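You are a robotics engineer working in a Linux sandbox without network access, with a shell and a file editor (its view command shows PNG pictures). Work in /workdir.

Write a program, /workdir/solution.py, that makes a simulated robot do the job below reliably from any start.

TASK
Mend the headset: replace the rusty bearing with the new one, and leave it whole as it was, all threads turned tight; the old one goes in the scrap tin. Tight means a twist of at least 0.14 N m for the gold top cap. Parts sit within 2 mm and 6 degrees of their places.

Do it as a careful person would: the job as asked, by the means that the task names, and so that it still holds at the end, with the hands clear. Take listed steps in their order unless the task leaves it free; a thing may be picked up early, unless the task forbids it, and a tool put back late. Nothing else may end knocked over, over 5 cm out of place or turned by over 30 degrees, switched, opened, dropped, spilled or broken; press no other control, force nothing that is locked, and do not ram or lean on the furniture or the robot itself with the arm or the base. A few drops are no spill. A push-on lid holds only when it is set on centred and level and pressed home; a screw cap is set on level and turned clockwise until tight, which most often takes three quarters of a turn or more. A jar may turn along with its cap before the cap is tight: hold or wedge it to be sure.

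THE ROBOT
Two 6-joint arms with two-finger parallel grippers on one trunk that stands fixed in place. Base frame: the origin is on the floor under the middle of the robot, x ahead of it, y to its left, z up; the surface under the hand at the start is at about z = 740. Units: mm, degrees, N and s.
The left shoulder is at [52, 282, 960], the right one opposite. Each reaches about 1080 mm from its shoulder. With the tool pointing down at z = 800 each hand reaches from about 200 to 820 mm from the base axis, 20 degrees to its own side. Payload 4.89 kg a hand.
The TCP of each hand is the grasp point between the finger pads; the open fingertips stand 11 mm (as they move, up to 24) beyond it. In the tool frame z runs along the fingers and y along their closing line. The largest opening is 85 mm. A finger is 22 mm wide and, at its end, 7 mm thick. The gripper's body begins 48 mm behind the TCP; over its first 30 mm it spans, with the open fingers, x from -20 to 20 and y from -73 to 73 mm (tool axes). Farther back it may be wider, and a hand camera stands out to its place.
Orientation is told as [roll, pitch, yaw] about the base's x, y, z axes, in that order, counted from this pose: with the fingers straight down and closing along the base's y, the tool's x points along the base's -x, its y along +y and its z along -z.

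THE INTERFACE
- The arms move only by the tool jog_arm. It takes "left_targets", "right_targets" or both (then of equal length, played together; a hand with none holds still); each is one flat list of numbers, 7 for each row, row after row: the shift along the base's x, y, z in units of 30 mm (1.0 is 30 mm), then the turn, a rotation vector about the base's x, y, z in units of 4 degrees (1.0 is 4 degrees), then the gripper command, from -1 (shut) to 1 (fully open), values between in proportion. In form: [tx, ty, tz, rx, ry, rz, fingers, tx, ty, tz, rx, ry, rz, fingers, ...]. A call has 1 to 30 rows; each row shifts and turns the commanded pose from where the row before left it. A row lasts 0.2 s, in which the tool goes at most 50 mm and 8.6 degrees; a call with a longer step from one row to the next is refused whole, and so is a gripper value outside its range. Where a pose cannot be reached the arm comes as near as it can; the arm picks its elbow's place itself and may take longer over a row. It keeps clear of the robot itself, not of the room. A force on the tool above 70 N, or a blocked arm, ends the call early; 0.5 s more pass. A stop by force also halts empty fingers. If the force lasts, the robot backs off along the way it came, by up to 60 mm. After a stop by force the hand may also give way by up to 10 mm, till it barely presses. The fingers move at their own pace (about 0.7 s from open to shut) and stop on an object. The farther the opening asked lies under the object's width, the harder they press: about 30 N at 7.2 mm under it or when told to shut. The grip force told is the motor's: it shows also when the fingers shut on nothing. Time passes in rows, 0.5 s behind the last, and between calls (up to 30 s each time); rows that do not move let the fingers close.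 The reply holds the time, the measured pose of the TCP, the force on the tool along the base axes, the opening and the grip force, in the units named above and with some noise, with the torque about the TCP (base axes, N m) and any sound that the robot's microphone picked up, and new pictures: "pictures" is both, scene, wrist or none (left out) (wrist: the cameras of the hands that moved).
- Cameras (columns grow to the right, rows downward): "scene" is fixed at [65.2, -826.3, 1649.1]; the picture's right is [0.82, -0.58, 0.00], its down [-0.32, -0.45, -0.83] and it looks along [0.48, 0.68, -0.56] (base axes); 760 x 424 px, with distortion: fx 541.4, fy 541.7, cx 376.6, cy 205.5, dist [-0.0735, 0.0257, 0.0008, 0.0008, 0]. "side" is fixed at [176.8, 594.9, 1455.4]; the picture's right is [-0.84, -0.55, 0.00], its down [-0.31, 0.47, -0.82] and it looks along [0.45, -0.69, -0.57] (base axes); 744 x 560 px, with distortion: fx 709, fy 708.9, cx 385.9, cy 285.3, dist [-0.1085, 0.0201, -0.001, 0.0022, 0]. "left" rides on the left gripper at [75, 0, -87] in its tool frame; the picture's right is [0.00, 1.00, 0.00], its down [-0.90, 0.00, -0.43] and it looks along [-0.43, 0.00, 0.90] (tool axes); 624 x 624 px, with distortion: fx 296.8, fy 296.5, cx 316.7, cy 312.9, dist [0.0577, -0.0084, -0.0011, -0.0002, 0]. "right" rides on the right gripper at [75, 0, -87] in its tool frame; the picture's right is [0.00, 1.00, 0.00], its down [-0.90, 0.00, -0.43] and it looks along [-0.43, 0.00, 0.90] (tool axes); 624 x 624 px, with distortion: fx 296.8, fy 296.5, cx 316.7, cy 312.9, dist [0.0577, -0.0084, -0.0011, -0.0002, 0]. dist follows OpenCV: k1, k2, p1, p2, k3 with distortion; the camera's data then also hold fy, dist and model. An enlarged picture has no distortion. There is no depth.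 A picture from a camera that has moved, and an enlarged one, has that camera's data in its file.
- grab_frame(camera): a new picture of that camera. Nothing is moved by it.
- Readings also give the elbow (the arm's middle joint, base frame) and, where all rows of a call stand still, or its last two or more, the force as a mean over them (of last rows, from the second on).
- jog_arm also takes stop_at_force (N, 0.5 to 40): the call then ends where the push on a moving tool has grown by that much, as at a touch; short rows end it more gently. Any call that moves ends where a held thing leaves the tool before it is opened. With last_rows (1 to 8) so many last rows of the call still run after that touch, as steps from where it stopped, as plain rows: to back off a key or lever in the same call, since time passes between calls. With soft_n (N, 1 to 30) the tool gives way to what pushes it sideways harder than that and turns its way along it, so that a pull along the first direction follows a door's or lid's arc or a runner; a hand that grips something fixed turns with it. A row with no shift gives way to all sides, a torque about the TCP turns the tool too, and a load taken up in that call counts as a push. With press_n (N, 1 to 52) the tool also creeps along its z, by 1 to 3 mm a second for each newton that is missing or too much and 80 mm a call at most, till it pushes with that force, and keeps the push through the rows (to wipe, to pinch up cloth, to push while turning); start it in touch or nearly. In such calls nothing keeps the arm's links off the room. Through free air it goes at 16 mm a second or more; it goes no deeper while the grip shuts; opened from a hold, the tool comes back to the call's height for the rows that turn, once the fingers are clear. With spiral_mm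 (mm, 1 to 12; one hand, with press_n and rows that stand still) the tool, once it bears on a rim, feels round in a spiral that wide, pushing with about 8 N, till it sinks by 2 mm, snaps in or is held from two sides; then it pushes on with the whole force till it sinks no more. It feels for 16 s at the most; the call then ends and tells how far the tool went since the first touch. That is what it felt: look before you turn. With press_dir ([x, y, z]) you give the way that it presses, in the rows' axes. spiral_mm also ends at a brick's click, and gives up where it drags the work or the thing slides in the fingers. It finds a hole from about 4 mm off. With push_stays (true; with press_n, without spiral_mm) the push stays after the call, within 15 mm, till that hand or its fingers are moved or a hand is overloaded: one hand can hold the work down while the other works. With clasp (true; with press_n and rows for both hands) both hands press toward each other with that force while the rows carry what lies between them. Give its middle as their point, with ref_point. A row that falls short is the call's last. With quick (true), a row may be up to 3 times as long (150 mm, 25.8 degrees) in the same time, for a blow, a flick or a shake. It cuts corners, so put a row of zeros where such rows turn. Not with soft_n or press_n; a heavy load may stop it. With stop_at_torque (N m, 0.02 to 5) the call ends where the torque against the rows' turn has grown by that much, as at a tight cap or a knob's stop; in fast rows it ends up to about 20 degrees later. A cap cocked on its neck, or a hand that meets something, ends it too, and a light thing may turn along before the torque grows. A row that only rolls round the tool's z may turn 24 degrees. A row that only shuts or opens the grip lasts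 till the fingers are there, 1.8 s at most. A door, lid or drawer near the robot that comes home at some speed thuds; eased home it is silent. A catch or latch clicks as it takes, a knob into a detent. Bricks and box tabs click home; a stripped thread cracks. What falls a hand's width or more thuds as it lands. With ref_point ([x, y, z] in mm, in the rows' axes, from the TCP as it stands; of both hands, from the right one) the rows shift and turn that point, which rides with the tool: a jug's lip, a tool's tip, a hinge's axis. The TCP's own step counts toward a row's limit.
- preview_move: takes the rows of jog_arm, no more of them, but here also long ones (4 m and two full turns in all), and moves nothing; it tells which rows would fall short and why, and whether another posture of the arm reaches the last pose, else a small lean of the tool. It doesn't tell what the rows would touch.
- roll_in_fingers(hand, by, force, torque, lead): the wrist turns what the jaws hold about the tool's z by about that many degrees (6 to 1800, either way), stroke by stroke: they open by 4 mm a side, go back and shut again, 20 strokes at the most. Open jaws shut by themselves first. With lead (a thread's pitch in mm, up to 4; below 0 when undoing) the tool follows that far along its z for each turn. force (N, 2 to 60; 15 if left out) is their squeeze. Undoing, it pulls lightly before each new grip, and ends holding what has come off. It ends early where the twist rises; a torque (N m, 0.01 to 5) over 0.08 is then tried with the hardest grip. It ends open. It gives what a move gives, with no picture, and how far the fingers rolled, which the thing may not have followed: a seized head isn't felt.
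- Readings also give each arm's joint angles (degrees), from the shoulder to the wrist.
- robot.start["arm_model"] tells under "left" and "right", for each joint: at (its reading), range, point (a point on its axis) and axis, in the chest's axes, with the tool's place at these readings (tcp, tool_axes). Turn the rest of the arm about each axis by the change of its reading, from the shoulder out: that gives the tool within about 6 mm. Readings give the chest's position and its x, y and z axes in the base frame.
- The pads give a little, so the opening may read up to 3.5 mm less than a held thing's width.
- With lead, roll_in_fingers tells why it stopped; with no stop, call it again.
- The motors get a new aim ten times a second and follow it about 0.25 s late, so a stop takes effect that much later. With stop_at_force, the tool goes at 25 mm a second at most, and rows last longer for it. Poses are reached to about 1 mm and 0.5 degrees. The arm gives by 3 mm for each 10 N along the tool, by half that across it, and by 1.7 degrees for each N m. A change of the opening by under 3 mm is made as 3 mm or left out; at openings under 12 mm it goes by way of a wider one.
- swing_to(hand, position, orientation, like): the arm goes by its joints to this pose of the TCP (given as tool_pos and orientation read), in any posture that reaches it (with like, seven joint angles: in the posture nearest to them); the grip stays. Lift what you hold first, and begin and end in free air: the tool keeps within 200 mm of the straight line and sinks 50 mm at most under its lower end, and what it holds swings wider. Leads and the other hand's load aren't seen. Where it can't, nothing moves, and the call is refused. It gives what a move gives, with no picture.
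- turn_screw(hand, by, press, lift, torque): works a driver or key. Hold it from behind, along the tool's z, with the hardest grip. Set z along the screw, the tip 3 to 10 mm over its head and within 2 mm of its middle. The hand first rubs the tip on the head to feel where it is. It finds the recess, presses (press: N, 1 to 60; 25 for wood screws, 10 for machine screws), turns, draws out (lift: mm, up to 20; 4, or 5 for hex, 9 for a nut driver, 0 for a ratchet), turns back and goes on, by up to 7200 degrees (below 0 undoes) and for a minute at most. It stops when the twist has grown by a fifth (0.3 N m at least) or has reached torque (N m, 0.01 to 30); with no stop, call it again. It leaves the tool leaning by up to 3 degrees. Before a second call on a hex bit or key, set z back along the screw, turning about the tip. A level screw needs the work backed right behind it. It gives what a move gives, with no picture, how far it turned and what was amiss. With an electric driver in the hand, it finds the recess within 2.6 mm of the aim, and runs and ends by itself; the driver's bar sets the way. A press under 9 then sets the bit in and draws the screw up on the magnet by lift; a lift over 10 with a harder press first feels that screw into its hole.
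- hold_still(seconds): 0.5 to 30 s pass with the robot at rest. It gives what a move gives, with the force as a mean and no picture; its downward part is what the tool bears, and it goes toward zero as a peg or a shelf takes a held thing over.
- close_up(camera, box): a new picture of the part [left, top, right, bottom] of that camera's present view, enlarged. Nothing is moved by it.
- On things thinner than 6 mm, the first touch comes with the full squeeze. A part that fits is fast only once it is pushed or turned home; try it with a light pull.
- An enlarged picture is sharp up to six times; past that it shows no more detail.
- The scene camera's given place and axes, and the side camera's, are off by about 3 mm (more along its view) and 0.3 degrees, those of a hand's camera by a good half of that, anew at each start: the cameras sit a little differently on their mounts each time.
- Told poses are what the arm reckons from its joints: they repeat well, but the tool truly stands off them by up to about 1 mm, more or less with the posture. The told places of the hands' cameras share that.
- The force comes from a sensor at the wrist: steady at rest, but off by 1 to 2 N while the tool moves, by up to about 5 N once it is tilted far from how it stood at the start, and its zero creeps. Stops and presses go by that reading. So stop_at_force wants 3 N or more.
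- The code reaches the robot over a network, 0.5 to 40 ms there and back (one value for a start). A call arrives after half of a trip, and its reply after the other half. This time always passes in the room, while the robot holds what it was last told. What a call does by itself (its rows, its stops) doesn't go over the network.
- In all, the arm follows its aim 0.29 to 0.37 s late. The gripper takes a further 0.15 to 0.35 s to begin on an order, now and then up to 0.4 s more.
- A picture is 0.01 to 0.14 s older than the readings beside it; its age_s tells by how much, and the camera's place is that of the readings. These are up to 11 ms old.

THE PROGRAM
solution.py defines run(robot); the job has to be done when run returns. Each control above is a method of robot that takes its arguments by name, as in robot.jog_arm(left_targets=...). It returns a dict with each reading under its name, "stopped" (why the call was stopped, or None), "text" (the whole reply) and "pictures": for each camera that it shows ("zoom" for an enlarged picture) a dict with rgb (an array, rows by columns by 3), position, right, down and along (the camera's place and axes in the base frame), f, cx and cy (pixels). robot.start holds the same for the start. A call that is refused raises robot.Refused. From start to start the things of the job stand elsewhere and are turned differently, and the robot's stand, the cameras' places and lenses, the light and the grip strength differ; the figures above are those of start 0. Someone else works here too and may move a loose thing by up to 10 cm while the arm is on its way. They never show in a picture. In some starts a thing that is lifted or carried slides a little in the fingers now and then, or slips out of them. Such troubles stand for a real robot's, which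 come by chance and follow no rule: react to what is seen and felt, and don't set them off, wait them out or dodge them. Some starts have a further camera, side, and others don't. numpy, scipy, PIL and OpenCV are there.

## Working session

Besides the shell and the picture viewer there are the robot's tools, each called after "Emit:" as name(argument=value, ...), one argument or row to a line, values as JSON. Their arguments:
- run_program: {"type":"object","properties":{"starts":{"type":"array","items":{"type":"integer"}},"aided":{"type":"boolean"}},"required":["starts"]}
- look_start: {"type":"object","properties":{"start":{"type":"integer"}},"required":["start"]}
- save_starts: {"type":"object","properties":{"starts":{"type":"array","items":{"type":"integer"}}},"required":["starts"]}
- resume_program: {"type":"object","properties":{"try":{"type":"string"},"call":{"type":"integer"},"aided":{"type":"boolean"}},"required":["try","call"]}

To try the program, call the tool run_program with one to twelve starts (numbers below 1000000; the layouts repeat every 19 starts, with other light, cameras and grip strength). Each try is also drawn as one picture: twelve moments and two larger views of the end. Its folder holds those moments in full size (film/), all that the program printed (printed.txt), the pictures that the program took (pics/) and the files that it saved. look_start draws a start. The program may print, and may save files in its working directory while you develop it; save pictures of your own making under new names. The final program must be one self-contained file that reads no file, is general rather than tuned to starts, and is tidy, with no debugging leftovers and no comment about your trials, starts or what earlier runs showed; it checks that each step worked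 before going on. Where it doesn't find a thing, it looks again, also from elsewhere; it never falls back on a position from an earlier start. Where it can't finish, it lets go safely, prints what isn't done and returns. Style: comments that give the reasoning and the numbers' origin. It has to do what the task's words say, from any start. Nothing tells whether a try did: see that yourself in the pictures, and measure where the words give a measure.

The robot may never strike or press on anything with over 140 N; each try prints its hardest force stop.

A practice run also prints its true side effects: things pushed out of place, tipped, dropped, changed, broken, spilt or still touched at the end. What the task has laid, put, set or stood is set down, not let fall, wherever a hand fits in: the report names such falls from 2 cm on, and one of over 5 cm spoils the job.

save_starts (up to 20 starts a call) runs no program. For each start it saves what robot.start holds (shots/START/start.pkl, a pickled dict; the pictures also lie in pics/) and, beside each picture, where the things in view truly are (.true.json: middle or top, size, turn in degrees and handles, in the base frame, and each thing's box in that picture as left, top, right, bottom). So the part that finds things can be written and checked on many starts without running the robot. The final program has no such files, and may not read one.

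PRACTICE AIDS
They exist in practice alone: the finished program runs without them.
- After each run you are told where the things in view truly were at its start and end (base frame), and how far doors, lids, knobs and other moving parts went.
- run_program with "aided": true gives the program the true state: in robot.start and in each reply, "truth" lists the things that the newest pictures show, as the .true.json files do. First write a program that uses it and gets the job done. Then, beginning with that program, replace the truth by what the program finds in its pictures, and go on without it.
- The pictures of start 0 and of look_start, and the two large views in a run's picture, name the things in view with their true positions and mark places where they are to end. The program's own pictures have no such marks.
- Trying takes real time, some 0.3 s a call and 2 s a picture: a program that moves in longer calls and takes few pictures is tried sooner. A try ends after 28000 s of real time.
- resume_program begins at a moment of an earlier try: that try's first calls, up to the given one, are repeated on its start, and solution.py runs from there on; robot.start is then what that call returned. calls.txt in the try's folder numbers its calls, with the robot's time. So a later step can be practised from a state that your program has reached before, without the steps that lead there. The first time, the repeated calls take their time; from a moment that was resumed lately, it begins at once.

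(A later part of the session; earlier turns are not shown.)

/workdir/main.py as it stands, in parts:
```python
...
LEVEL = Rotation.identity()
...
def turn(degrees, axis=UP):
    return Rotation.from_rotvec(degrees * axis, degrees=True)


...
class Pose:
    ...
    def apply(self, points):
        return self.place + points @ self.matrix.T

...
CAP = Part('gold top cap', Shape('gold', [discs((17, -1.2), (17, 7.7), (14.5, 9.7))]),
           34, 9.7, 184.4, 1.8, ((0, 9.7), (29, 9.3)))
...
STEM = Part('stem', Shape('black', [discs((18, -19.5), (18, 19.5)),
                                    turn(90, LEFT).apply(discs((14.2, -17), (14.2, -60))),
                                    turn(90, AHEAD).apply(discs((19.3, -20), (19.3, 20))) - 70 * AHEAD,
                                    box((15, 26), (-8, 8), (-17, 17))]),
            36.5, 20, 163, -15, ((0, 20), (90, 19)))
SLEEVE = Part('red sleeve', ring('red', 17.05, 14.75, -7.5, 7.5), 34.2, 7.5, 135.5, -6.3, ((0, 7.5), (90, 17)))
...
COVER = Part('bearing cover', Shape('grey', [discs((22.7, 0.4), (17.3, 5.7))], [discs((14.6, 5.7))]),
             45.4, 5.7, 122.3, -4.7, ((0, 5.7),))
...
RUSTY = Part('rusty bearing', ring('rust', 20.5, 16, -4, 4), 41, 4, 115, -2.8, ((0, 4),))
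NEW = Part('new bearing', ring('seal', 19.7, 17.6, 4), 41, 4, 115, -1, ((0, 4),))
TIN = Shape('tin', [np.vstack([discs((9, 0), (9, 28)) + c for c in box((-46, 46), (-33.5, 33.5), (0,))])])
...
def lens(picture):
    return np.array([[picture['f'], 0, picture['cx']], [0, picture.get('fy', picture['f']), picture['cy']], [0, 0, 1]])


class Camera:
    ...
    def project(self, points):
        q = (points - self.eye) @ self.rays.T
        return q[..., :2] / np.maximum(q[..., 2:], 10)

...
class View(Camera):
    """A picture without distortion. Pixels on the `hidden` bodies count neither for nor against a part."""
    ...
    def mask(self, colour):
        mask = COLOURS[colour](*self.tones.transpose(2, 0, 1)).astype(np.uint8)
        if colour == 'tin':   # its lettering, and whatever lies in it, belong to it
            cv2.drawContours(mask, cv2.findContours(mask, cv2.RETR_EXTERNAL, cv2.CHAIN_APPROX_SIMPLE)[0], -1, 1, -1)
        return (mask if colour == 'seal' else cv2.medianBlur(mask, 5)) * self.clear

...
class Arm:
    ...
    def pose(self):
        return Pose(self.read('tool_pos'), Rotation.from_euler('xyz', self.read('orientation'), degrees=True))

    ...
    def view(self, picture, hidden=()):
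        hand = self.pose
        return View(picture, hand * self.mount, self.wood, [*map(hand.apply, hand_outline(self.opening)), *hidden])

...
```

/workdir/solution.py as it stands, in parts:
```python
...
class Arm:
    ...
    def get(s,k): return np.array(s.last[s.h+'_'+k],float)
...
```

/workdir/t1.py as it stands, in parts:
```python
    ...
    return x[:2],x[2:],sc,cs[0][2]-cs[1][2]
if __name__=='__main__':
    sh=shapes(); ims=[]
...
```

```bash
        """The jaws close level and square to the part's axis; the hand leans with that axis as far as it can."""
        if part is STEM and pose.tilt < 45:
            yaws = pose.yaw + np.array([0, 180])
        elif np.hypot(*pose.axis[:2]) > 0.15:
            yaws = direction(pose.axis) + np.array([0, 180])
        else:
            yaws = self.facing + np.arange(0, 360, 15)
        options = []
        for yaw in yaws:
            axis = turn(-yaw).apply(pose.axis)
            square = direction((axis[2], axis[0]))
            for lean in np.unique(np.clip(square + np.arange(-45, 46, 15), *LEANS)):
                attitude = turn(yaw) * turn(lean, LEFT)
                hand = Pose(pose.place + attitude.apply((part.bite + fingertip(part.width)) * UP), attitude)
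                for slack in (14, 7):
                    cost = abs(square - lean) + abs(wrap(yaw - self.facing)) / 30 + (14 - slack) / 2
                    options.append((cost, hand, part.width + slack))
        return self.choose(part, options, room=8)

    def pick_up(self, part):
        arm, pose = self.arm, self.locate(part)
        hand, opening = self.plan_grasp(part, pose)
        arm.open_to(opening)
        self.travel(hand.shifted(HOVER * hand.axis))
        arm.settle_at(hand.shifted((part.half - part.bite + 8) * hand.axis))
        if arm.move(hand, step=3, stop_at_force=5):   # the fingertips are on what the part lies on
            arm.shift(1.5 * UP)
        arm.grip(part.width)
        grip = arm.pose.inv() * pose
        self.grip = Pose(grip.place * (1, 0, 1), grip.attitude)   # the jaws centre it
        arm.shift(HOVER * UP, step=15)

    def take_off(self, part):
        """Draw the top part of the stack up off the steerer."""
        arm = self.arm
        if part is CAP:
            self.unscrew()
        else:
            arm.open_to(part.width + 12)
            self.travel(self.on_axis(max(self.stack_top, STEERER_TOP) + 10, part.width))
            arm.settle_at(self.on_axis(self.stack_top + 6, part.width))
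            if part.seat == TUBE_TOP:   # only 4 mm of a bearing stand out: feel for the tube's rim round it
                arm.open_to(part.width + 3.5)
                if not arm.feel_down(self.on_axis(TUBE_TOP, arm.opening).place[2], 5) or self.tip_height() > TUBE_TOP + 1.5:
                    raise Failure(f'the fingers do not get round the {part.name}')
                arm.shift(0.5 * UP)
            else:
                arm.settle_at(self.on_axis(part.seat + part.bite, part.width))
            arm.grip(part.width)
            self.grip = Pose((self.seated(part).place[2] - arm.pose.place[2]) * UP, turn(self.heading - self.facing))
        self.stack.remove(part)
        rise = self.bench + max(self.stack_top, STEERER_TOP) + 8 - self.lowest(part, arm.pose)
        if arm.shift(rise * UP, step=12):
            raise Failure(f'the {part.name} sticks on the steerer')

    def check_grip(self, part):
        """Measure how the part sits in the fingers, which leave it free along x and z and about y."""
        hand = self.arm.pose
        held = hand * self.grip
        view = self.arm.look_at(held.apply(part.shape.middle), part.shape.radius + 25)
        pose, agreement = fit(view, part.shape, held, 'xzbc' if part is STEM else 'xzb', hand.attitude)
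        if agreement > RECOGNISED:
            self.grip = hand.inv() * pose
        return agreement > RECOGNISED

    def plan_release(self, part, places, opening, room):
        """Of (cost, place), where and how the hand can best stand its part upright."""
        level = -direction((self.grip.axis[2], self.grip.axis[0]))
        level *= abs(level) > 4   # less than this is within the camera's error
        spin = self.grip.yaw if part is STEM else 0
        options = []
        for yaw in self.facing + np.arange(0, 360, 15):
            for lean in np.unique(np.clip(level + np.arange(-40, 41, 10), *LEANS)):
                hand = Pose((0, 0, 0), turn(yaw) * turn(lean, LEFT))
                offset = np.r_[(hand * self.grip).place[:2], self.lowest(part, hand)]
                cost = abs(lean - level) + abs(wrap(yaw + spin - (self.heading if part is STEM else self.facing))) / 10
                options += [(cost + extra, hand.shifted(place - offset), opening) for extra, place in places]
        return self.choose(part, options, room)[0]

    def set_down(self, part, hand, opening):
        """Lower the part by touch and let go, unless it meets something well above the expected height."""
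        arm = self.arm
        self.travel(hand.shifted(HOVER * UP), part)
        if not arm.feel_down(hand.place[2], 12) or arm.pose.place[2] > hand.place[2] + 12:
            arm.move(hand.shifted(HOVER * UP))
            return False
        self.loose[part] = arm.pose * self.grip
        arm.open_to(opening)
        arm.shift(HOVER * hand.axis, step=15)
        return True

    def lay_aside(self, part):
        opening = part.width + 10
        while self.spots:
            places = [((apart(spot, self.foot) + (spot - self.foot)[0] / 2) / 20, spot) for spot in self.spots]
            hand = self.plan_release(part, places, opening, room=30)
            if self.set_down(part, hand, opening):
                return True
            self.spots = [spot for spot in self.spots if apart(spot, hand.place) > 50]
        raise Failure(f'there is no room to lay the {part.name} down')

    def scrap(self, part):
        """Set the part on the tin's floor. The fingers open only a little there, or they would wedge in it."""
        opening = part.width + 5
        for _ in range(ATTEMPTS):
            aim = self.tin.place
            hand = self.plan_release(part, [(0, aim + TIN_FLOOR * UP)], opening, room=12)
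            self.travel(self.arm.within_reach(hand.shifted(150 * UP)), part)
            if not self.see_tin(aim):
                self.find_tin(aim)
            if apart(self.tin.place, aim) < 4 and self.set_down(part, hand, opening):
                self.travel(self.arm.within_reach(hand.shifted(150 * UP)))
                if not self.see_tin(aim):
                    self.find_tin(aim)
                return (np.abs(self.tin.inv().apply(self.loose[part].place)) < TIN_WALLS[2] - 10).all()
        raise Failure('the tin does not stay where it was seen')

    # ---- fitting

    def press_stack(self, expected):
        """Straddle the steerer with the fingertips, press down what is on it, and return the height of its top.

        A ring that is cocked is touched on its high side first, which levels it.
        """
        arm, opening = self.arm, STEERER_WIDTH + 2.6
        self.travel(self.on_axis(max(self.tip_height(), expected + 12), opening))
        arm.open_to(opening)
        for _ in range(3):
            arm.feel_down(self.on_axis(expected, opening).place[2], expected - self.stack_top + 5, force=8)
            height = self.tip_height() + TOUCH_GIVE
            if height < expected + 1.5:
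                break
        arm.shift(6 * UP)
        return height

    def bring_over(self, part):
        """Hold the part just over the steerer; returns the hand's pose, or None if the part sits askew in it.

        The grip is checked beside the steerer, whose grey top would otherwise blend with the part.
        """
        arm = self.arm

        def over(shift):
            attitude = turn(self.heading - self.grip.yaw if part is STEM else self.facing)
            top = self.foot + (max(self.stack_top, STEERER_TOP) + 5 + part.half) * UP
            return Pose(top + shift - attitude.apply(self.grip.place), attitude)

        def square():
            wanted = -(part.bite + fingertip(part.width))
            return (self.grip.tilt < 6 and abs(self.grip.place[0]) < (2 if part is CAP else 4)
                    and self.grip.place[2] > wanted - 4.5
                    and abs(wrap(over(0).yaw - arm.bearing(self.foot))) < 145)

        if square():
            side = turn(self.facing).apply(LEFT)
            self.travel(over(np.copysign(60, side @ (arm.shoulder - self.foot)) * side + 5 * UP), part)
            if self.check_grip(part) and square():
                arm.settle_at(over(0))
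                return over(0)
        self.lay_aside(part)
        return None

    def slide_on(self, part):
        """Slide a part down the steerer to its seat, and check that it is there."""
        arm, hand = self.arm, self.bring_over(part)
        if hand is None:
            return False
        # A bearing is let go when the fingertips reach the tube's rim.
        home = max(self.seated(part).place[2] - self.grip.place[2], self.on_axis(TUBE_TOP, part.width).place[2])
        if arm.move(hand.shifted(-12 * UP), step=2, stop_at_force=6):
            arm.rest(3, press_n=10, spiral_mm=5)   # it bears on the steerer's rim: feel round for the bore
        for _ in range(3):
            if home + 2.5 < arm.pose.place[2] < hand.place[2] - 9:
                arm.feel_down(home, 4, force=10)
        if arm.pose.place[2] > home + 4:
            arm.move(arm.pose.at_height(hand.place[2] + 3), step=12)
            self.lay_aside(part)
            return False
        arm.open_to(part.width + 10)
        top = part.seat + part.half
        excess = self.press_stack(top) - top
        self.stack.append(part)
        return abs(excess) < 1.8 and (part is not STEM or self.align_stem())

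    def stem_error(self):
        """How far the stem is turned from its heading at the start."""
        self.arm.open_to(85)
        self.travel(self.on_axis(self.stack_top + 40, 85))
        stem = self.seated(STEM)
        view = self.arm.look_at(stem.apply(STEM.shape.middle), 90)
        pose, agreement = best_fit(view, STEM.shape, [stem * Pose((0, 0, 0), turn(by)) for by in (0, -25, 25)], 'c')
        if agreement < RECOGNISED:
            raise Failure('the stem does not look as it should')
        return wrap(pose.yaw - self.heading)

    def align_stem(self):
        arm = self.arm
        for _ in range(3):
            error = self.stem_error()
            if abs(error) < 2.5:
                return True
            arm.open_to(STEM.width + 12)
            arm.settle_at(self.on_axis(STEM.seat + STEM.bite, STEM.width) * Pose((0, 0, 0), turn(error)))
            arm.grip(STEM.width)
            arm.roll(-error, step=3)
            arm.open_to(STEM.width + 12)
        return False

    # ---- the cap's thread

    def regrip_cap(self, wound, rise):
        """Take the cap anew with the wrist wound for a stroke; it stands `rise` over its tight height."""
        arm = self.arm
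        arm.open_to(CAP.width + 10)
        arm.wind_to(wound)
        place = self.on_axis(CAP.seat + CAP.bite + rise, CAP.width).place
        arm.play([np.r_[place - arm.pose.place, 0, 0, 0] / 4] * 4)
        arm.grip(CAP.width)

    def cap_is_caught(self):
        """Pull the cap 3 mm up: the arm's give turns that into 10 N if the thread holds."""
        arm, up = self.arm, np.r_[3 * UP, 0, 0, 0]
        arm.rest()
        before = arm.read('contact_force')[2]
        arm.play([up, 0 * up, 0 * up])
        caught = arm.read('contact_force')[2] < before - 3
        arm.play([-up])
        return caught

    def unscrew(self):
        arm = self.arm
        arm.open_to(CAP.width + 12)
        if apart(arm.pose.place, self.foot) > 5 or arm.pose.tilt > 1:
            self.travel(self.on_axis(self.stack_top + 10, CAP.width))
        for stroke in range(9):
            self.regrip_cap(-STROKE / 2, min(stroke * STROKE / 360, 5) * PITCH)
            arm.roll(30, PITCH, step=8)   # gently while it is tight
            arm.roll(STROKE - 30, PITCH)
            if not self.cap_is_caught():
                self.grip = Pose(-(CAP.bite + fingertip(CAP.width)) * UP)
                return
        raise Failure('the cap does not come off')

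    def tighten(self, rise):
        """Turn the held cap down till its twist is reached; returns whether it was."""
        arm = self.arm
        for stroke in range(9):
            wound = arm.wound
            # The twist builds up over the last 30 degrees, so these rows are short enough to stop in time.
            stopped = arm.roll(-STROKE / 2 - wound, PITCH, step=12, stop_at_torque=0.1)
            rise = max(rise + (arm.wound - wound) / 360 * PITCH, 0)
            if stopped:
                break
            if stroke == 0 and not self.cap_is_caught():
                return False
            self.regrip_cap(STROKE / 2, rise)
        else:
            return False
        self.regrip_cap(max(arm.wound, -90), 0)
        arm.rest()
        slack = arm.read('wrist_torque')[2]
        for _ in range(16):
            arm.play([np.r_[0, 0, 0, 0, 0, -4], np.zeros(6), np.zeros(6)])
            twist = arm.read('wrist_torque')[2] - slack
            if abs(twist) > TIGHT_AIM:
                break
        return abs(twist) > TIGHT + 0.04

    def screw_on(self, part):
        arm, hand = self.arm, self.bring_over(part)
        if hand is None:
            return False
        arm.wind_to(STROKE / 2)
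        # The thread begins 1 mm under the steerer's top.
        start = self.bench + STEERER_TOP - 1 + part.half - self.grip.place[2]
        arm.play([np.r_[(self.foot - (arm.pose * self.grip).place)[:2], 0, 0, 0, 0]])
        arm.feel_down(start, 5)
        arm.play([np.r_[-0.7 * UP, 0, 0, 0]])   # a light push, for the thread to catch
        self.stack.append(part)
        tight = self.tighten(4.4)
        arm.open_to(part.width + 10)
        return tight and abs(self.feel_cap()) < 1.8

    def check_stem(self):
        """Should the cap have dragged the stem round, slacken it, set the stem right and tighten again."""
        arm = self.arm
        for _ in range(3):
            if abs(self.stem_error()) < 4:
                return
            self.regrip_cap(0, 0)
            arm.roll(120, PITCH, step=8)
            arm.open_to(CAP.width + 10)
            self.align_stem()
            self.regrip_cap(STROKE / 2, 0.3)
            if not self.tighten(0.3):
                raise Failure('the cap does not come tight')
        raise Failure('the stem does not stay on its heading')

    # ---- the whole

    def recover(self, part):
        """After a slip the part is either back on the steerer or lies about under the hand."""
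        arm = self.arm
        place = arm.pose.place
        if part in self.stack:
            self.stack.remove(part)
        arm.open_to(part.width + 14)
        arm.rest(5)
        self.loose[part] = Pose(np.r_[place[:2], self.bench + part.half], turn(self.heading))
        if apart(place, self.foot) < 40:
            self.travel(self.on_axis(max(self.stack_top, STEERER_TOP) + 25, 0))
            if self.press_stack(part.seat + part.half) > self.stack_top + 2:
                self.stack.append(part)
                del self.loose[part]
                return
        self.loose[part] = next(self.search(part, place), None)
        if not self.loose[part]:
            raise Failure(f'the {part.name} slipped and is nowhere to be seen')

    def carry(self, part, deliver):
        """Take a part from wherever it is and deliver it, afresh after any slip or failed check."""
        for _ in range(ATTEMPTS):
            try:
                (self.take_off if part in self.stack else self.pick_up)(part)
                self.check_grip(part)
                if deliver(part):
                    return
            except Slipped:
                self.recover(part)
        raise Failure(f'the {part.name} did not get there in {ATTEMPTS} attempts')

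    def steps(self):
        def carrying(part, deliver):
            return lambda: self.carry(part, deliver)

        return [('find the headset', self.find_headset),
                ('find the tin and the new bearing', self.survey),
                ('measure the headset', self.gauge_headset),
                *((f'take off the {part.name}', carrying(part, self.lay_aside)) for part in (CAP, STEM, SLEEVE, COVER)),
                ('put the rusty bearing in the tin', carrying(RUSTY, self.scrap)),
                *((f'fit the {part.name}', carrying(part, self.slide_on)) for part in (NEW, COVER, SLEEVE, STEM)),
                ('screw the cap tight', carrying(CAP, self.screw_on)),
                ('check the stem\'s heading', self.check_stem)]

    def withdraw(self):
        """Lower what is still held till it rests on something, let go, and take the hand clear."""
        arm = self.arm
        if arm is None:
            return
        try:
            if arm.load:
                arm.feel_down(self.bench + 40, 25)
        except Slipped:
            pass
        arm.open_to(min(arm.opening + 8, 85))
        arm.move(arm.within_reach(arm.pose.at_height(self.bench + 240)), step=20)
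        arm.move(arm.within_reach(Pose(self.foot + (-150, 0, 330))))


def run(robot):
    job = Job(robot)
    steps = job.steps()
    try:
        while steps:
            steps[0][1]()
            steps.pop(0)
        print('The headset is mended and the rusty bearing is in the tin.')
    except (Failure, Slipped, robot.Refused) as trouble:
        print(f'Stopped: {trouble or "a part slipped"}. Not done: {"; ".join(name for name, _ in steps)}.')
    job.withdraw()
EOF
cat > t6.py <<'EOF'
# offline: headset search + tin + new bearing in start pictures
import pickle,time,sys,glob
from main import *
np.set_printoptions(suppress=True,precision=2,linewidth=200)
import json
class R: pass
for f in sorted(glob.glob('shots/*/start.pkl'),key=lambda f:int(f.split('/')[1])):
    s=int(f.split('/')[1]); r=R(); r.start=pickle.load(open(f,'rb'))
    T=[t for g in glob.glob(f'shots/{s}/pics/*.true.json') for t in (lambda j: j if isinstance(j,list) else j['things'])(json.load(open(g)))]
    H=[t for t in T if 'top cap' in t['name']][0]['centre']
    j=Job(r); out=[]
    for arm in j.arms:
        view=arm.view(r.start['pictures'][arm.side]); t0=time.time()
        for place in view.patches(CAP.shape, np.array([650, 0, BENCH + CAP.seat]), 700)[:6]:
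            cap,a=fit(view,CAP.shape,Pose(place),'xy'); foot=cap.place-CAP.seat*UP
            sh=view.share('stand', foot + discs((15, 0), (30, 0), (12, 50)))
            out.append(f"{arm.side[0]} {(cap.place-H)[:2].round(0)} a{a:.2f} s{sh:.2f}")
    print(s,j.arms[0].wood,j.arms[1].wood,' | '.join(out),round(time.time()-t0,2))
EOF
python3 t6.py
```

```text
0 [ 0.21 -0.39  5.09] [ 0.14 -0.36  5.1 ] l [-2.  4.] a0.95 s0.95 | r [ 3. -0.] a0.97 s0.93 | r [ 177. -192.] a0.08 s0.00 0.11
1 [ 0.21 -0.35  5.03] [ 0.17 -0.33  5.1 ]  0.06
2 [ 0.21 -0.34  4.91] [ 0.18 -0.34  5.01] l [ 1. -3.] a0.97 s0.97 | r [2. 3.] a0.97 s0.96 | r [ 150. -127.] a0.06 s0.00 0.12
3 [ 0.13 -0.31  4.91] [ 0.14 -0.32  5.05] l [-0.  1.] a0.97 s0.95 | r [ 0. -2.] a0.95 s0.88 0.1
4 [ 0.24 -0.4   5.  ] [ 0.21 -0.39  5.05]  0.08
5 [ 0.17 -0.31  4.85] [ 0.18 -0.33  4.86]  0.09
6 [ 0.17 -0.35  5.03] [ 0.16 -0.35  5.01] l [ 1. -3.] a0.97 s0.96 | l [-27. 284.] a0.13 s0.00 | l [164. 104.] a0.06 s0.00 | r [-1. -2.] a0.96 s0.92 | r [ 146. -198.] a0.07 s0.00 0.14
7 [ 0.16 -0.36  5.1 ] [ 0.16 -0.36  5.11] l [ 5. -2.] a0.05 s0.92 | r [-4. -5.] a0.93 s0.97 0.1
8 [ 0.13 -0.29  5.08] [ 0.15 -0.32  5.1 ] l [-1.  2.] a0.90 s0.86 | l [175. -12.] a0.02 s0.00 | r [ -12. -777.] a0.05 s0.00 0.12
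9 [ 0.21 -0.39  4.92] [ 0.17 -0.38  5.04]  0.08
10 [ 0.19 -0.38  4.98] [ 0.2  -0.38  5.11] l [-3. -1.] a0.97 s0.95 | r [-3. -4.] a0.95 s0.87 | r [-35. 204.] a0.00 s0.00 | r [ 144. -180.] a0.06 s0.00 0.19
11 [ 0.15 -0.3   5.13] [ 0.18 -0.31  5.06]  0.07
12 [ 0.2  -0.35  4.92] [ 0.14 -0.33  5.15] l [ 2. -4.] a0.98 s0.89 | l [231. -69.] a0.00 s0.00 | r [-0. -4.] a0.97 s0.84 0.11
13 [ 0.19 -0.36  5.14] [ 0.19 -0.37  5.02] l [-3. -1.] a0.94 s0.78 | r [2. 0.] a0.96 s0.83 | r [ 176. -162.] a0.07 s0.00 0.17
14 [ 0.19 -0.37  5.02] [ 0.22 -0.34  5.01] l [ 1. -3.] a0.98 s0.89 | l [  1. 290.] a0.11 s0.00 | l [187. 178.] a0.08 s0.00 | r [-1. -2.] a0.97 s0.87 | r [ 171. -149.] a0.08 s0.00 0.16
15 [ 0.18 -0.37  4.93] [ 0.19 -0.39  4.98] l [-3.  3.] a0.96 s0.96 | l [-35. 298.] a0.14 s0.00 | l [188. 163.] a0.00 s0.00 | r [-2. -1.] a0.97 s0.88 | r [ 159. -174.] a0.07 s0.00 0.11
16 [ 0.24 -0.39  4.95] [ 0.2  -0.35  5.07]  0.07
17 [ 0.16 -0.31  5.17] [ 0.16 -0.32  5.03]  0.06
18 [ 0.2  -0.36  5.  ] [ 0.13 -0.32  5.1 ] l [-0. -0.] a0.95 s0.94 | r [-0. -4.] a0.96 s0.80 | r [ 181. -168.] a0.08 s0.00 0.14
```

```bash
cd /workdir && df -h . | tail -1 && cat > footer.py <<'EOF'


# ======== DEV FOOTER ========
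import pickle as _pk, traceback as _tb, time as _time
np.set_printoptions(suppress=True, precision=1, linewidth=200)
_S = dict(n=0, depth=0, t=0, truth=[], calls=0, fits=[])
_LOG = open('log.txt', 'w')
def _log(*a): print(f"{_S['t']:6.1f} c{_S['calls']:<4}" + ' ' * _S['depth'], *a, file=_LOG, flush=True)
def _fmt(x):
    if isinstance(x, Pose): return f'<{x.place} yaw{x.yaw:.1f} tilt{x.tilt:.1f}>'
    if isinstance(x, Part): return x.name
    if isinstance(x, Shape): return x.colour
    if isinstance(x, (tuple, list)): return '(' + ' '.join(_fmt(y) for y in x[:4]) + ')'
    if isinstance(x, (float, np.floating)): return f'{x:.2f}'
    if callable(x): return x.__name__
    if isinstance(x, View): return f'view{x.n}'
    return str(x)
_TN = {'gold top cap': 'gold top cap', 'stem': 'black stem', 'red sleeve': 'red steerer', 'bearing cover': 'bearing cover', 'rusty bearing': 'rusty', 'new bearing': 'new bearing'}
def _truth(part):
    for t in _S['truth']:
        if _TN[part.name] in t['name'] and 'centre' in t and t['centre'][2] != 774:
            c = np.array(t['centre'], float)
            if part is STEM: c = c + turn(t['yaw'] + 90).apply([32, 0, 0])
            return f"TRUE {c} yaw{t['yaw'] + 90} tilt{t['tilt']}"
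    return ''
class _Robot:
    def __init__(s, r): s.r = r; s.start = r.start; s.Refused = r.Refused
    def __getattr__(s, name):
        f = getattr(s.r, name)
        def g(**kw):
            rep = f(**kw); _S['calls'] += 1; _S['t'] = rep.get('time_s', _S['t'])
            if rep.get('pictures') and 'truth' in rep: _S['truth'] = rep['truth']
            if name == 'jog_arm':
                h = 'left' if 'left_targets' in kw else 'right'
                snd = [l for l in rep['text'].split('\n') if 'sound' in l or 'heard' in l or 'short' in l]
                opts = {k: v for k, v in kw.items() if 'targets' not in k}
                _log('  .', h[0], len(kw[h + '_targets']) // 7, opts or '', rep[h + '_tool_pos'], rep[h + '_orientation'], 'F', rep[h + '_contact_force'], 'Tz', rep[h + '_wrist_torque'][2], 'w', rep[h + '_gripper_width'], 'j6', rep[h + '_joint angles'][-1], ('STOP ' + rep['stopped'][:160]) if rep['stopped'] else '', *[x[:200] for x in snd])
            return rep
        return g
_vi = View.__init__
def _view_init(self, picture, pose, wood, hidden):
    _vi(self, picture, pose, wood, hidden); _S['n'] += 1; self.n = _S['n']
    pic = {k: v for k, v in picture.items() if k != 'rgb'}; pic['png'] = cv2.imencode('.png', picture['rgb'])[1]
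    _pk.dump(dict(pic=pic, place=pose.place, quat=pose.attitude.as_quat(), wood=wood, hidden=hidden, truth=_S['truth']), open(f'v{self.n:03d}.pkl', 'wb'))
View.__init__ = _view_init
_fit = fit
def fit(view, shape, pose, free, frame=LEVEL):
    r = _fit(view, shape, pose, free, frame)
    with open('fits.txt', 'a') as f: print(view.n, shape.colour, free, *np.round(r[0].place, 2), *np.round(r[0].attitude.as_quat(), 4), round(r[1], 3), file=f)
    _S['last'] = r
    return r
def _wrap(name):
    f = getattr(Job, name)
    def g(self, *a, **k):
        _log('>', name, *[_fmt(x) for x in a if not isinstance(x, list)]); _S['depth'] += 1
        try: r = f(self, *a, **k)
        except Exception as e:
            _S['depth'] -= 1; _log('<', name, 'RAISED', repr(e)); raise
        _S['depth'] -= 1; extra = ''
        if name == 'check_grip': extra = f"v{_S['n']} a{_S['last'][1]:.2f} grip {_fmt(self.grip)} abs {_fmt(self.arm.pose * self.grip)} {_truth(a[0])}"
        if name == 'recognise': extra = f"v{_S['n']} {_truth(a[0])}"
        if name == 'see_tin': extra = f"v{_S['n']} a{_S['last'][1]:.2f} {_fmt(self.tin)} " + str([(t.get('top') or t['centre'], t['yaw']) for t in _S['truth'] if 'scrap' in t['name']])
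        if name in ('find_headset', 'gauge_headset', 'survey'): extra = f'foot {self.foot} heading {self.heading:.1f} ' + (self.arm.side if self.arm else '')
        if name == 'find_spots': extra = f'{len(self.spots)} ' + ' '.join(str((s - self.foot)[:2].round().astype(int)) for s in self.spots)
        if name == 'stem_error': extra = _truth(STEM)
        _log('<', name, _fmt(r) if r is not None else '', extra)
        return r
    g.__name__ = name
    setattr(Job, name, g)
for _n in 'find_headset survey find_spots see_tin find_tin recognise locate gauge_headset feel_cap plan_grasp pick_up take_off check_grip plan_release set_down lay_aside scrap press_stack bring_over slide_on stem_error align_stem cap_is_caught unscrew tighten screw_on check_stem recover carry withdraw'.split():
    if hasattr(Job, _n): _wrap(_n)
_run = run
def run(robot):
    try: _run(_Robot(robot))
    except Exception:
        _log(_tb.format_exc()); print(_tb.format_exc()[-900:])
    print('t', _S['t'], 'calls', _S['calls'], 'views', _S['n'], 'cpu', round(_time.process_time()))
EOF
cat > mk.sh <<'EOF'
#!/bin/bash
cat /workdir/main.py /workdir/footer.py "$@" > /workdir/solution.py
EOF
chmod +x mk.sh && ./mk.sh && cat > ov.py <<'EOF'
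# ov.py rundir cols size n1 n2 ... : overlays of the best/last fit of each view
import sys,pickle,os,glob
from main import *
import main
SH={s.colour:s for s in [p.shape for p in (CAP,STEM,SLEEVE,COVER,RUSTY,NEW)]+[TIN]}
def load(d,n):
    r=pickle.load(open(f'{d}/v{n:03d}.pkl','rb')); p=r['pic']; p['rgb']=cv2.imdecode(p['png'],1)
    v=View(p,Pose(r['place'],Rotation.from_quat(r['quat'])),r['wood'],r['hidden']); v.n=n; v.truth=r['truth']
    v.rgb=cv2.undistort(p['rgb'],lens(p),np.array(p['dist'])) if 'dist' in p else p['rgb']
    return v
def draw(v,shape=None,pose=None,size=400,text=''):
    im=v.rgb.copy(); im[v.clear==0]=im[v.clear==0]//2+np.uint8([0,0,70])
    if shape:
        e=cv2.morphologyEx(v.mask(shape.colour),cv2.MORPH_GRADIENT,np.ones((2,2),np.uint8))>0; im[e]=(255,0,255)
        if pose:
          for b in list(shape.bodies)+list(shape.bore):
            cv2.polylines(im,[cv2.convexHull((v.project(pose.apply(b))*16).astype(np.int32))],True,(0,255,0),1,cv2.LINE_AA,4)
    im=cv2.resize(im,(size,size),interpolation=cv2.INTER_AREA)[...,::-1].copy(); cv2.putText(im,text,(3,14),0,0.5,(0,255,255),1); return im
def sheet(ims,cols,out='v/a.png'):
    while len(ims)%cols: ims.append(ims[0]*0)
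    cv2.imwrite(out,np.vstack([np.hstack(ims[i:i+cols]) for i in range(0,len(ims),cols)]))
if __name__=='__main__':
    d,cols,size=sys.argv[1],int(sys.argv[2]),int(sys.argv[3]); F=[l.split() for l in open(d+'/fits.txt')]
    ns=[]
    for a in sys.argv[4:]: ns+=list(range(int(a.split('-')[0]),int(a.split('-')[-1])+1))
    ims=[]
    for n in ns or range(1,len(glob.glob(d+'/v*.pkl'))+1):
        if not os.path.exists(f'{d}/v{n:03d}.pkl'): continue
        v=load(d,n); f=[x for x in F if int(x[0])==n]
        if f:
            x=max(f,key=lambda x:float(x[-1])); q=np.array(x[3:],float); ims.append(draw(v,SH[x[1]],Pose(q[:3],Rotation.from_quat(q[3:7])),size,f'{n} {x[1]} {x[-1]}'))
        else: ims.append(draw(v,size=size,text=str(n)))
    sheet(ims,cols)
EOF
```

```text
/dev/vda        252G  2.5G   79G   3% /
```

Emit:
run_program(
  starts=[0,1,4,15],
  aided=true,
)

```text
start 0: the program ran to its end; ended at 37 s after 45 calls; force stops 0; side effects: none; picture: runs/012_start0/film.png
truly, at the start (base frame, mm): green head tube middle [605.0, 25.0, 815.0], turned -90.0 degrees; new bearing middle [588.0, -87.0, 762.0], turned -90.0 degrees; black bearing cover middle [605.0, 25.0, 862.0], turned -90.0 degrees; red steerer sleeve middle [605.0, 25.0, 875.0], turned -90.0 degrees; short black stem middle [573.0, 25.0, 903.0], turned -90.0 degrees; gold top cap middle [605.0, 25.0, 924.0], turned -90.0 degrees; scrap tin top [678.0, -127.0, 744.0], turned -80.0 degrees; black cog spacer middle [575.0, 310.0, 761.0], turned -90.0 degrees
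truly, at the end (base frame, mm): green head tube middle [605.0, 25.0, 815.0], turned -90.0 degrees; new bearing middle [588.0, -87.0, 762.0], turned -90.0 degrees; black bearing cover middle [605.0, 25.0, 862.0], turned -90.0 degrees; red steerer sleeve middle [605.0, 25.0, 875.0], turned -90.0 degrees; short black stem middle [573.0, 25.0, 903.0], turned -90.0 degrees; gold top cap middle [605.0, 25.0, 924.0], turned -90.0 degrees; scrap tin top [678.0, -127.0, 744.0], turned -80.0 degrees; scrap tin middle [678.0, -127.0, 754.0], turned -80.0 degrees; black cog spacer middle [575.0, 310.0, 761.0], turned -90.0 degrees
Stopped: the new bearing is nowhere to be seen. Not done: find the tin and the new bearing; measure the headset; take off the gold top cap; take off the stem; take off the red sleeve; take off the bearing cover; put the rusty bearing in the tin; fit the new bearing; fit the bearing cover; fit the red sleeve; fit the stem; screw the cap tight; check the stem's heading.
t 37.4 calls 45 views 29 cpu 7

start 1: the program ran to its end; ended at 44 s after 51 calls; force stops 0; side effects: none; picture: runs/012_start1/film.png
truly, at the start (base frame, mm): green head tube middle [905.0, -175.0, 815.0], turned -90.0 degrees; new bearing middle [888.0, -287.0, 762.0], turned -90.0 degrees; black bearing cover middle [905.0, -175.0, 862.0], turned -90.0 degrees; red steerer sleeve middle [905.0, -175.0, 875.0], turned -90.0 degrees; short black stem middle [873.0, -175.0, 903.0], turned -90.0 degrees; gold top cap middle [905.0, -175.0, 924.0], turned -90.0 degrees; scrap tin top [895.0, -381.0, 744.0], turned 19.0 degrees
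truly, at the end (base frame, mm): green head tube middle [905.0, -175.0, 815.0], turned -90.0 degrees; new bearing middle [888.0, -287.0, 762.0], turned -90.0 degrees; black bearing cover middle [905.0, -175.0, 862.0], turned -90.0 degrees; red steerer sleeve middle [905.0, -175.0, 875.0], turned -90.0 degrees; short black stem middle [873.0, -175.0, 903.0], turned -90.0 degrees; gold top cap middle [905.0, -175.0, 924.0], turned -90.0 degrees; rusty bearing middle [905.0, -175.0, 855.0], turned -90.0 degrees; scrap tin top [895.0, -381.0, 744.0], turned 19.0 degrees; scrap tin middle [895.0, -381.0, 754.0], turned 19.0 degrees; black cog spacer middle [875.0, 110.0, 761.0], turned -90.0 degrees
Stopped: the new bearing is nowhere to be seen. Not done: find the tin and the new bearing; measure the headset; take off the gold top cap; take off the stem; take off the red sleeve; take off the bearing cover; put the rusty bearing in the tin; fit the new bearing; fit the bearing cover; fit the red sleeve; fit the stem; screw the cap tight; check the stem's heading.
t 43.7 calls 51 views 33 cpu 8

start 4: the program ran to its end; ended at 314 s after 207 calls; force stops 1, the hardest at 78 N; side effects: none; picture: runs/012_start4/film.png
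truly, at the start (base frame, mm): green head tube middle [855.0, 75.0, 815.0], turned -90.0 degrees; new bearing middle [838.0, -37.0, 762.0], turned -90.0 degrees; black bearing cover middle [855.0, 75.0, 862.0], turned -90.0 degrees; red steerer sleeve middle [855.0, 75.0, 875.0], turned -90.0 degrees; short black stem middle [823.0, 75.0, 903.0], turned -90.0 degrees; gold top cap middle [855.0, 75.0, 924.0], turned -90.0 degrees; scrap tin top [927.0, -88.0, 744.0], turned -80.0 degrees; black cog spacer middle [825.0, 360.0, 761.0], turned -90.0 degrees
truly, at the end (base frame, mm): green head tube middle [855.0, 75.0, 815.0], turned -90.0 degrees; new bearing middle [855.0, 75.0, 855.0], turned -90.0 degrees; black bearing cover middle [690.0, 229.0, 746.0], turned -91.0 degrees; red steerer sleeve middle [724.0, 150.0, 747.0], turned -90.0 degrees; short black stem middle [690.0, -1.0, 760.0], turned -89.0 degrees; gold top cap middle [663.0, 75.0, 750.0], turned -31.0 degrees; rusty bearing middle [928.0, -88.0, 748.0], turned -75.0 degrees; scrap tin top [927.0, -88.0, 744.0], turned -80.0 degrees; scrap tin middle [927.0, -88.0, 754.0], turned -80.0 degrees; black cog spacer middle [825.0, 360.0, 761.0], turned -90.0 degrees
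Stopped: the arm met something on its way. Not done: fit the bearing cover; fit the red sleeve; fit the stem; screw the cap tight; check the stem's heading.
t 314.3 calls 207 views 26 cpu 6

start 15: the program ran to its end; ended at 40 s after 45 calls; force stops 0; side effects: none; picture: runs/012_start15/film.png
truly, at the start (base frame, mm): green head tube middle [555.0, -225.0, 815.0], turned -90.0 degrees; new bearing middle [538.0, -337.0, 762.0], turned -90.0 degrees; black bearing cover middle [555.0, -225.0, 862.0], turned -90.0 degrees; red steerer sleeve middle [555.0, -225.0, 875.0], turned -90.0 degrees; short black stem middle [523.0, -225.0, 903.0], turned -90.0 degrees; gold top cap middle [555.0, -225.0, 924.0], turned -90.0 degrees; scrap tin top [426.0, -217.0, 744.0], turned -129.0 degrees; black cog spacer middle [525.0, 60.0, 761.0], turned -90.0 degrees; black cog spacer middle [595.0, 60.0, 761.0], turned -90.0 degrees; black cog spacer middle [525.0, 130.0, 761.0], turned -90.0 degrees; gold base shim middle [595.0, 130.0, 761.0], turned -90.0 degrees; black cog spacer middle [665.0, 60.0, 761.0], turned -90.0 degrees; black cog spacer middle [525.0, 200.0, 761.0], turned -90.0 degrees; scrap tin middle [426.0, -217.0, 754.0], turned -129.0 degrees; black cog spacer middle [665.0, 130.0, 761.0], turned -90.0 degrees; black cog spacer middle [595.0, 200.0, 761.0], turned -90.0 degrees
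truly, at the end (base frame, mm): green head tube middle [555.0, -225.0, 815.0], turned -90.0 degrees; new bearing middle [538.0, -337.0, 762.0], turned -90.0 degrees; black bearing cover middle [555.0, -225.0, 862.0], turned -90.0 degrees; red steerer sleeve middle [555.0, -225.0, 875.0], turned -90.0 degrees; short black stem middle [523.0, -225.0, 903.0], turned -90.0 degrees; gold top cap middle [555.0, -225.0, 924.0], turned -90.0 degrees; scrap tin top [426.0, -217.0, 744.0], turned -129.0 degrees; scrap tin middle [426.0, -217.0, 754.0], turned -129.0 degrees; black cog spacer middle [525.0, 60.0, 761.0], turned -90.0 degrees
Stopped: the new bearing is nowhere to be seen. Not done: find the tin and the new bearing; measure the headset; take off the gold top cap; take off the stem; take off the red sleeve; take off the bearing cover; put the rusty bearing in the tin; fit the new bearing; fit the bearing cover; fit the red sleeve; fit the stem; screw the cap tight; check the stem's heading.
t 39.5 calls 45 views 28 cpu 7
```

```bash
cd /workdir && cut -c1-200 runs/012_start0/log.txt | head -50; python3 ov.py runs/012_start0 5 380 1-10
```

```text
   0.0 c0    > find_headset
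   0.0 c0    < find_headset  foot [603.  29. 740.] heading 0.0 
   0.0 c0    > survey
   1.2 c1       . r 1  [517.4, -216.0, 1165.7] [0.0, 0.0, 0.0] F [-0.2, 0.1, 0.0] Tz 0.0 w 85.2 j6 8.5 
   2.0 c2       . l 1  [496.4, 260.5, 1192.0] [0.0, -0.1, 0.0] F [0.1, 0.0, 0.1] Tz 0.0 w 85.2 j6 3.3 
   4.7 c3       . r 10  [380.4, -559.7, 1200.1] [0.2, -0.1, 0.0] F [0.1, 0.2, 0.2] Tz -0.02 w 85.2 j6 -46.3 
   6.7 c4       . l 7  [492.6, 28.8, 1050.2] [0.2, 0.0, 0.0] F [0.1, 0.4, 0.0] Tz 0.0 w 85.2 j6 28.9 
   6.7 c6     > find_spots view3
   6.7 c6     < find_spots  30 [-75 130] [-106  106] [-130   75] [-145   39] [-150    0] [-145  -39] [-130  -75] [-106 -106] [ -75 -130] [-95 165] [-134  134] [-165   95] [-184   49] [-190    0] [-184
   6.7 c6     > find_tin [602.7  27.3 740. ]
   8.7 c7        . l 3  [582.6, 27.7, 1049.8] [0.0, 0.1, 0.0] F [-0.4, 0.0, 0.2] Tz 0.0 w 85.2 j6 25.0 
   8.7 c8      > see_tin [ 678.9 -126.5  754. ]
   8.7 c9      < see_tin True v5 a0.98 <[ 676.8 -123.3  740. ] yaw99.4 tilt0.0> [([678.0, -127.0, 744.0], -80.0), ([678.0, -127.0, 754.0], -80.0)]
   8.7 c9     < find_tin  
   9.8 c10      . l 1  [583.7, 27.1, 1049.8] [0.0, -0.1, 0.0] F [-0.1, 0.0, 0.2] Tz 0.01 w 85.2 j6 25.1 
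   9.8 c11    > recognise new bearing [575.3 -20.1 748. ]
   9.8 c12    < recognise (<[598.3 -30.5 628.5] yaw37.0 tilt0.0> 0.06) v7 TRUE [588. -87. 762.] yaw0.0 tilt0
  11.7 c13      . l 4  [581.9, -113.0, 1049.9] [0.1, -0.1, 0.0] F [0.4, 0.0, -0.1] Tz 0.0 w 85.2 j6 35.3 
  11.7 c14    > recognise new bearing [573.3  53.9 748. ]
  11.7 c15    < recognise (<[618.1 163.1 493.4] yaw86.8 tilt37.8> 0.22) v9 TRUE [588. -87. 762.] yaw0.0 tilt0
  14.4 c16      . l 8  [583.0, 167.0, 1050.1] [-0.5, -0.1, 0.0] F [-0.2, 0.0, -0.1] Tz 0.0 w 85.2 j6 12.3 
  16.3 c18      . l 6  [433.1, 26.5, 1050.0] [0.3, 0.1, 0.0] F [0.0, 0.3, 0.2] Tz 0.01 w 85.2 j6 32.3 
  18.4 c20      . l 7  [693.1, 27.7, 1050.3] [-0.1, 0.2, 0.0] F [-0.4, -0.1, 0.1] Tz 0.0 w 85.2 j6 21.4 
  18.4 c21    > recognise new bearing [625.3  67.9 748. ]
  18.4 c22    < recognise (<[610.1  71.9 711.9] yaw-159.0 tilt54.2> 0.27) v13 TRUE [588. -87. 762.] yaw0.0 tilt0
  18.4 c22    > recognise new bearing [625.3 -16.1 748. ]
  18.4 c23    < recognise (<[614.4   4.3 860.8] yaw60.4 tilt46.5> 0.40) v14 TRUE [588. -87. 762.] yaw0.0 tilt0
  18.4 c23    > recognise new bearing [581.3  77.9 748. ]
  18.4 c24    < recognise (<[589.4  62.5 786.3] yaw47.9 tilt0.0> 0.38) v15 TRUE [588. -87. 762.] yaw0.0 tilt0
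  18.4 c24    > recognise new bearing [577.3 -24.1 748. ]
  18.4 c25    < recognise (<[581.9 -27.4 732. ] yaw27.0 tilt0.0> 0.29) v16 TRUE [588. -87. 762.] yaw0.0 tilt0
  20.9 c26      . l 3  [582.1, 27.5, 1049.6] [-0.1, -0.1, 0.0] F [-0.1, 0.4, 0.0] Tz 0.01 w 85.2 j6 25.1 
  20.9 c27    > recognise new bearing [577.3 -22.1 748. ]
  20.9 c28    < recognise (<[598.3 -33.  637. ] yaw54.5 tilt0.0> 0.02) v18 TRUE [588. -87. 762.] yaw0.0 tilt0
  23.6 c29      . l 4  [583.8, -112.5, 1050.2] [-0.1, 0.1, 0.0] F [0.2, 0.3, -0.1] Tz 0.01 w 85.2 j6 35.1 
  23.6 c30    > recognise new bearing [571.3  51.9 748. ]
  23.6 c31    < recognise (<[593.4 117.8 594. ] yaw8.9 tilt0.0> 0.16) v20 TRUE [588. -87. 762.] yaw0.0 tilt0
  23.6 c31    > recognise new bearing [ 925.3 -128.1  748. ]
  23.6 c32    < recognise (<[ 993.3 -128.1  684.7] yaw1.1 tilt0.0> 0.00) v21 TRUE [588. -87. 762.] yaw0.0 tilt0
  23.6 c32    > recognise new bearing [569.3 -30.1 748. ]
  23.6 c33    < recognise (<[593.5   2.8 594. ] yaw7.5 tilt0.0> 0.00) v22 TRUE [588. -87. 762.] yaw0.0 tilt0
  27.6 c34      . l 7  [582.3, 166.7, 1050.1] [0.0, 0.1, 0.0] F [0.2, 0.2, -0.2] Tz 0.01 w 85.2 j6 12.5 
  30.4 c36      . l 6  [433.0, 28.1, 1050.0] [0.0, -0.1, 0.0] F [0.0, -0.1, -0.1] Tz 0.01 w 85.2 j6 32.2 
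  32.6 c38      . l 7  [692.1, 27.4, 1050.5] [0.0, 0.0, 0.0] F [-0.5, 0.3, 0.2] Tz 0.0 w 85.2 j6 21.5 
  32.6 c39    > recognise new bearing [625.3  67.9 748. ]
  32.6 c40    < recognise (<[612.9  71.9 698.3] yaw-158.6 tilt59.2> 0.23) v26 TRUE [588. -87. 762.] yaw0.0 tilt0
  32.6 c40    > recognise new bearing [627.3 -18.1 748. ]
  32.6 c41    < recognise (<[629.1  -9.5 768.3] yaw42.3 tilt55.3> 0.28) v27 TRUE [588. -87. 762.] yaw0.0 tilt0
  32.6 c41    > recognise new bearing [579.3  75.9 748. ]
  32.6 c42    < recognise (<[589.4  61.8 791. ] yaw-18.7 tilt0.0> 0.40) v28 TRUE [588. -87. 762.] yaw0.0 tilt0
```

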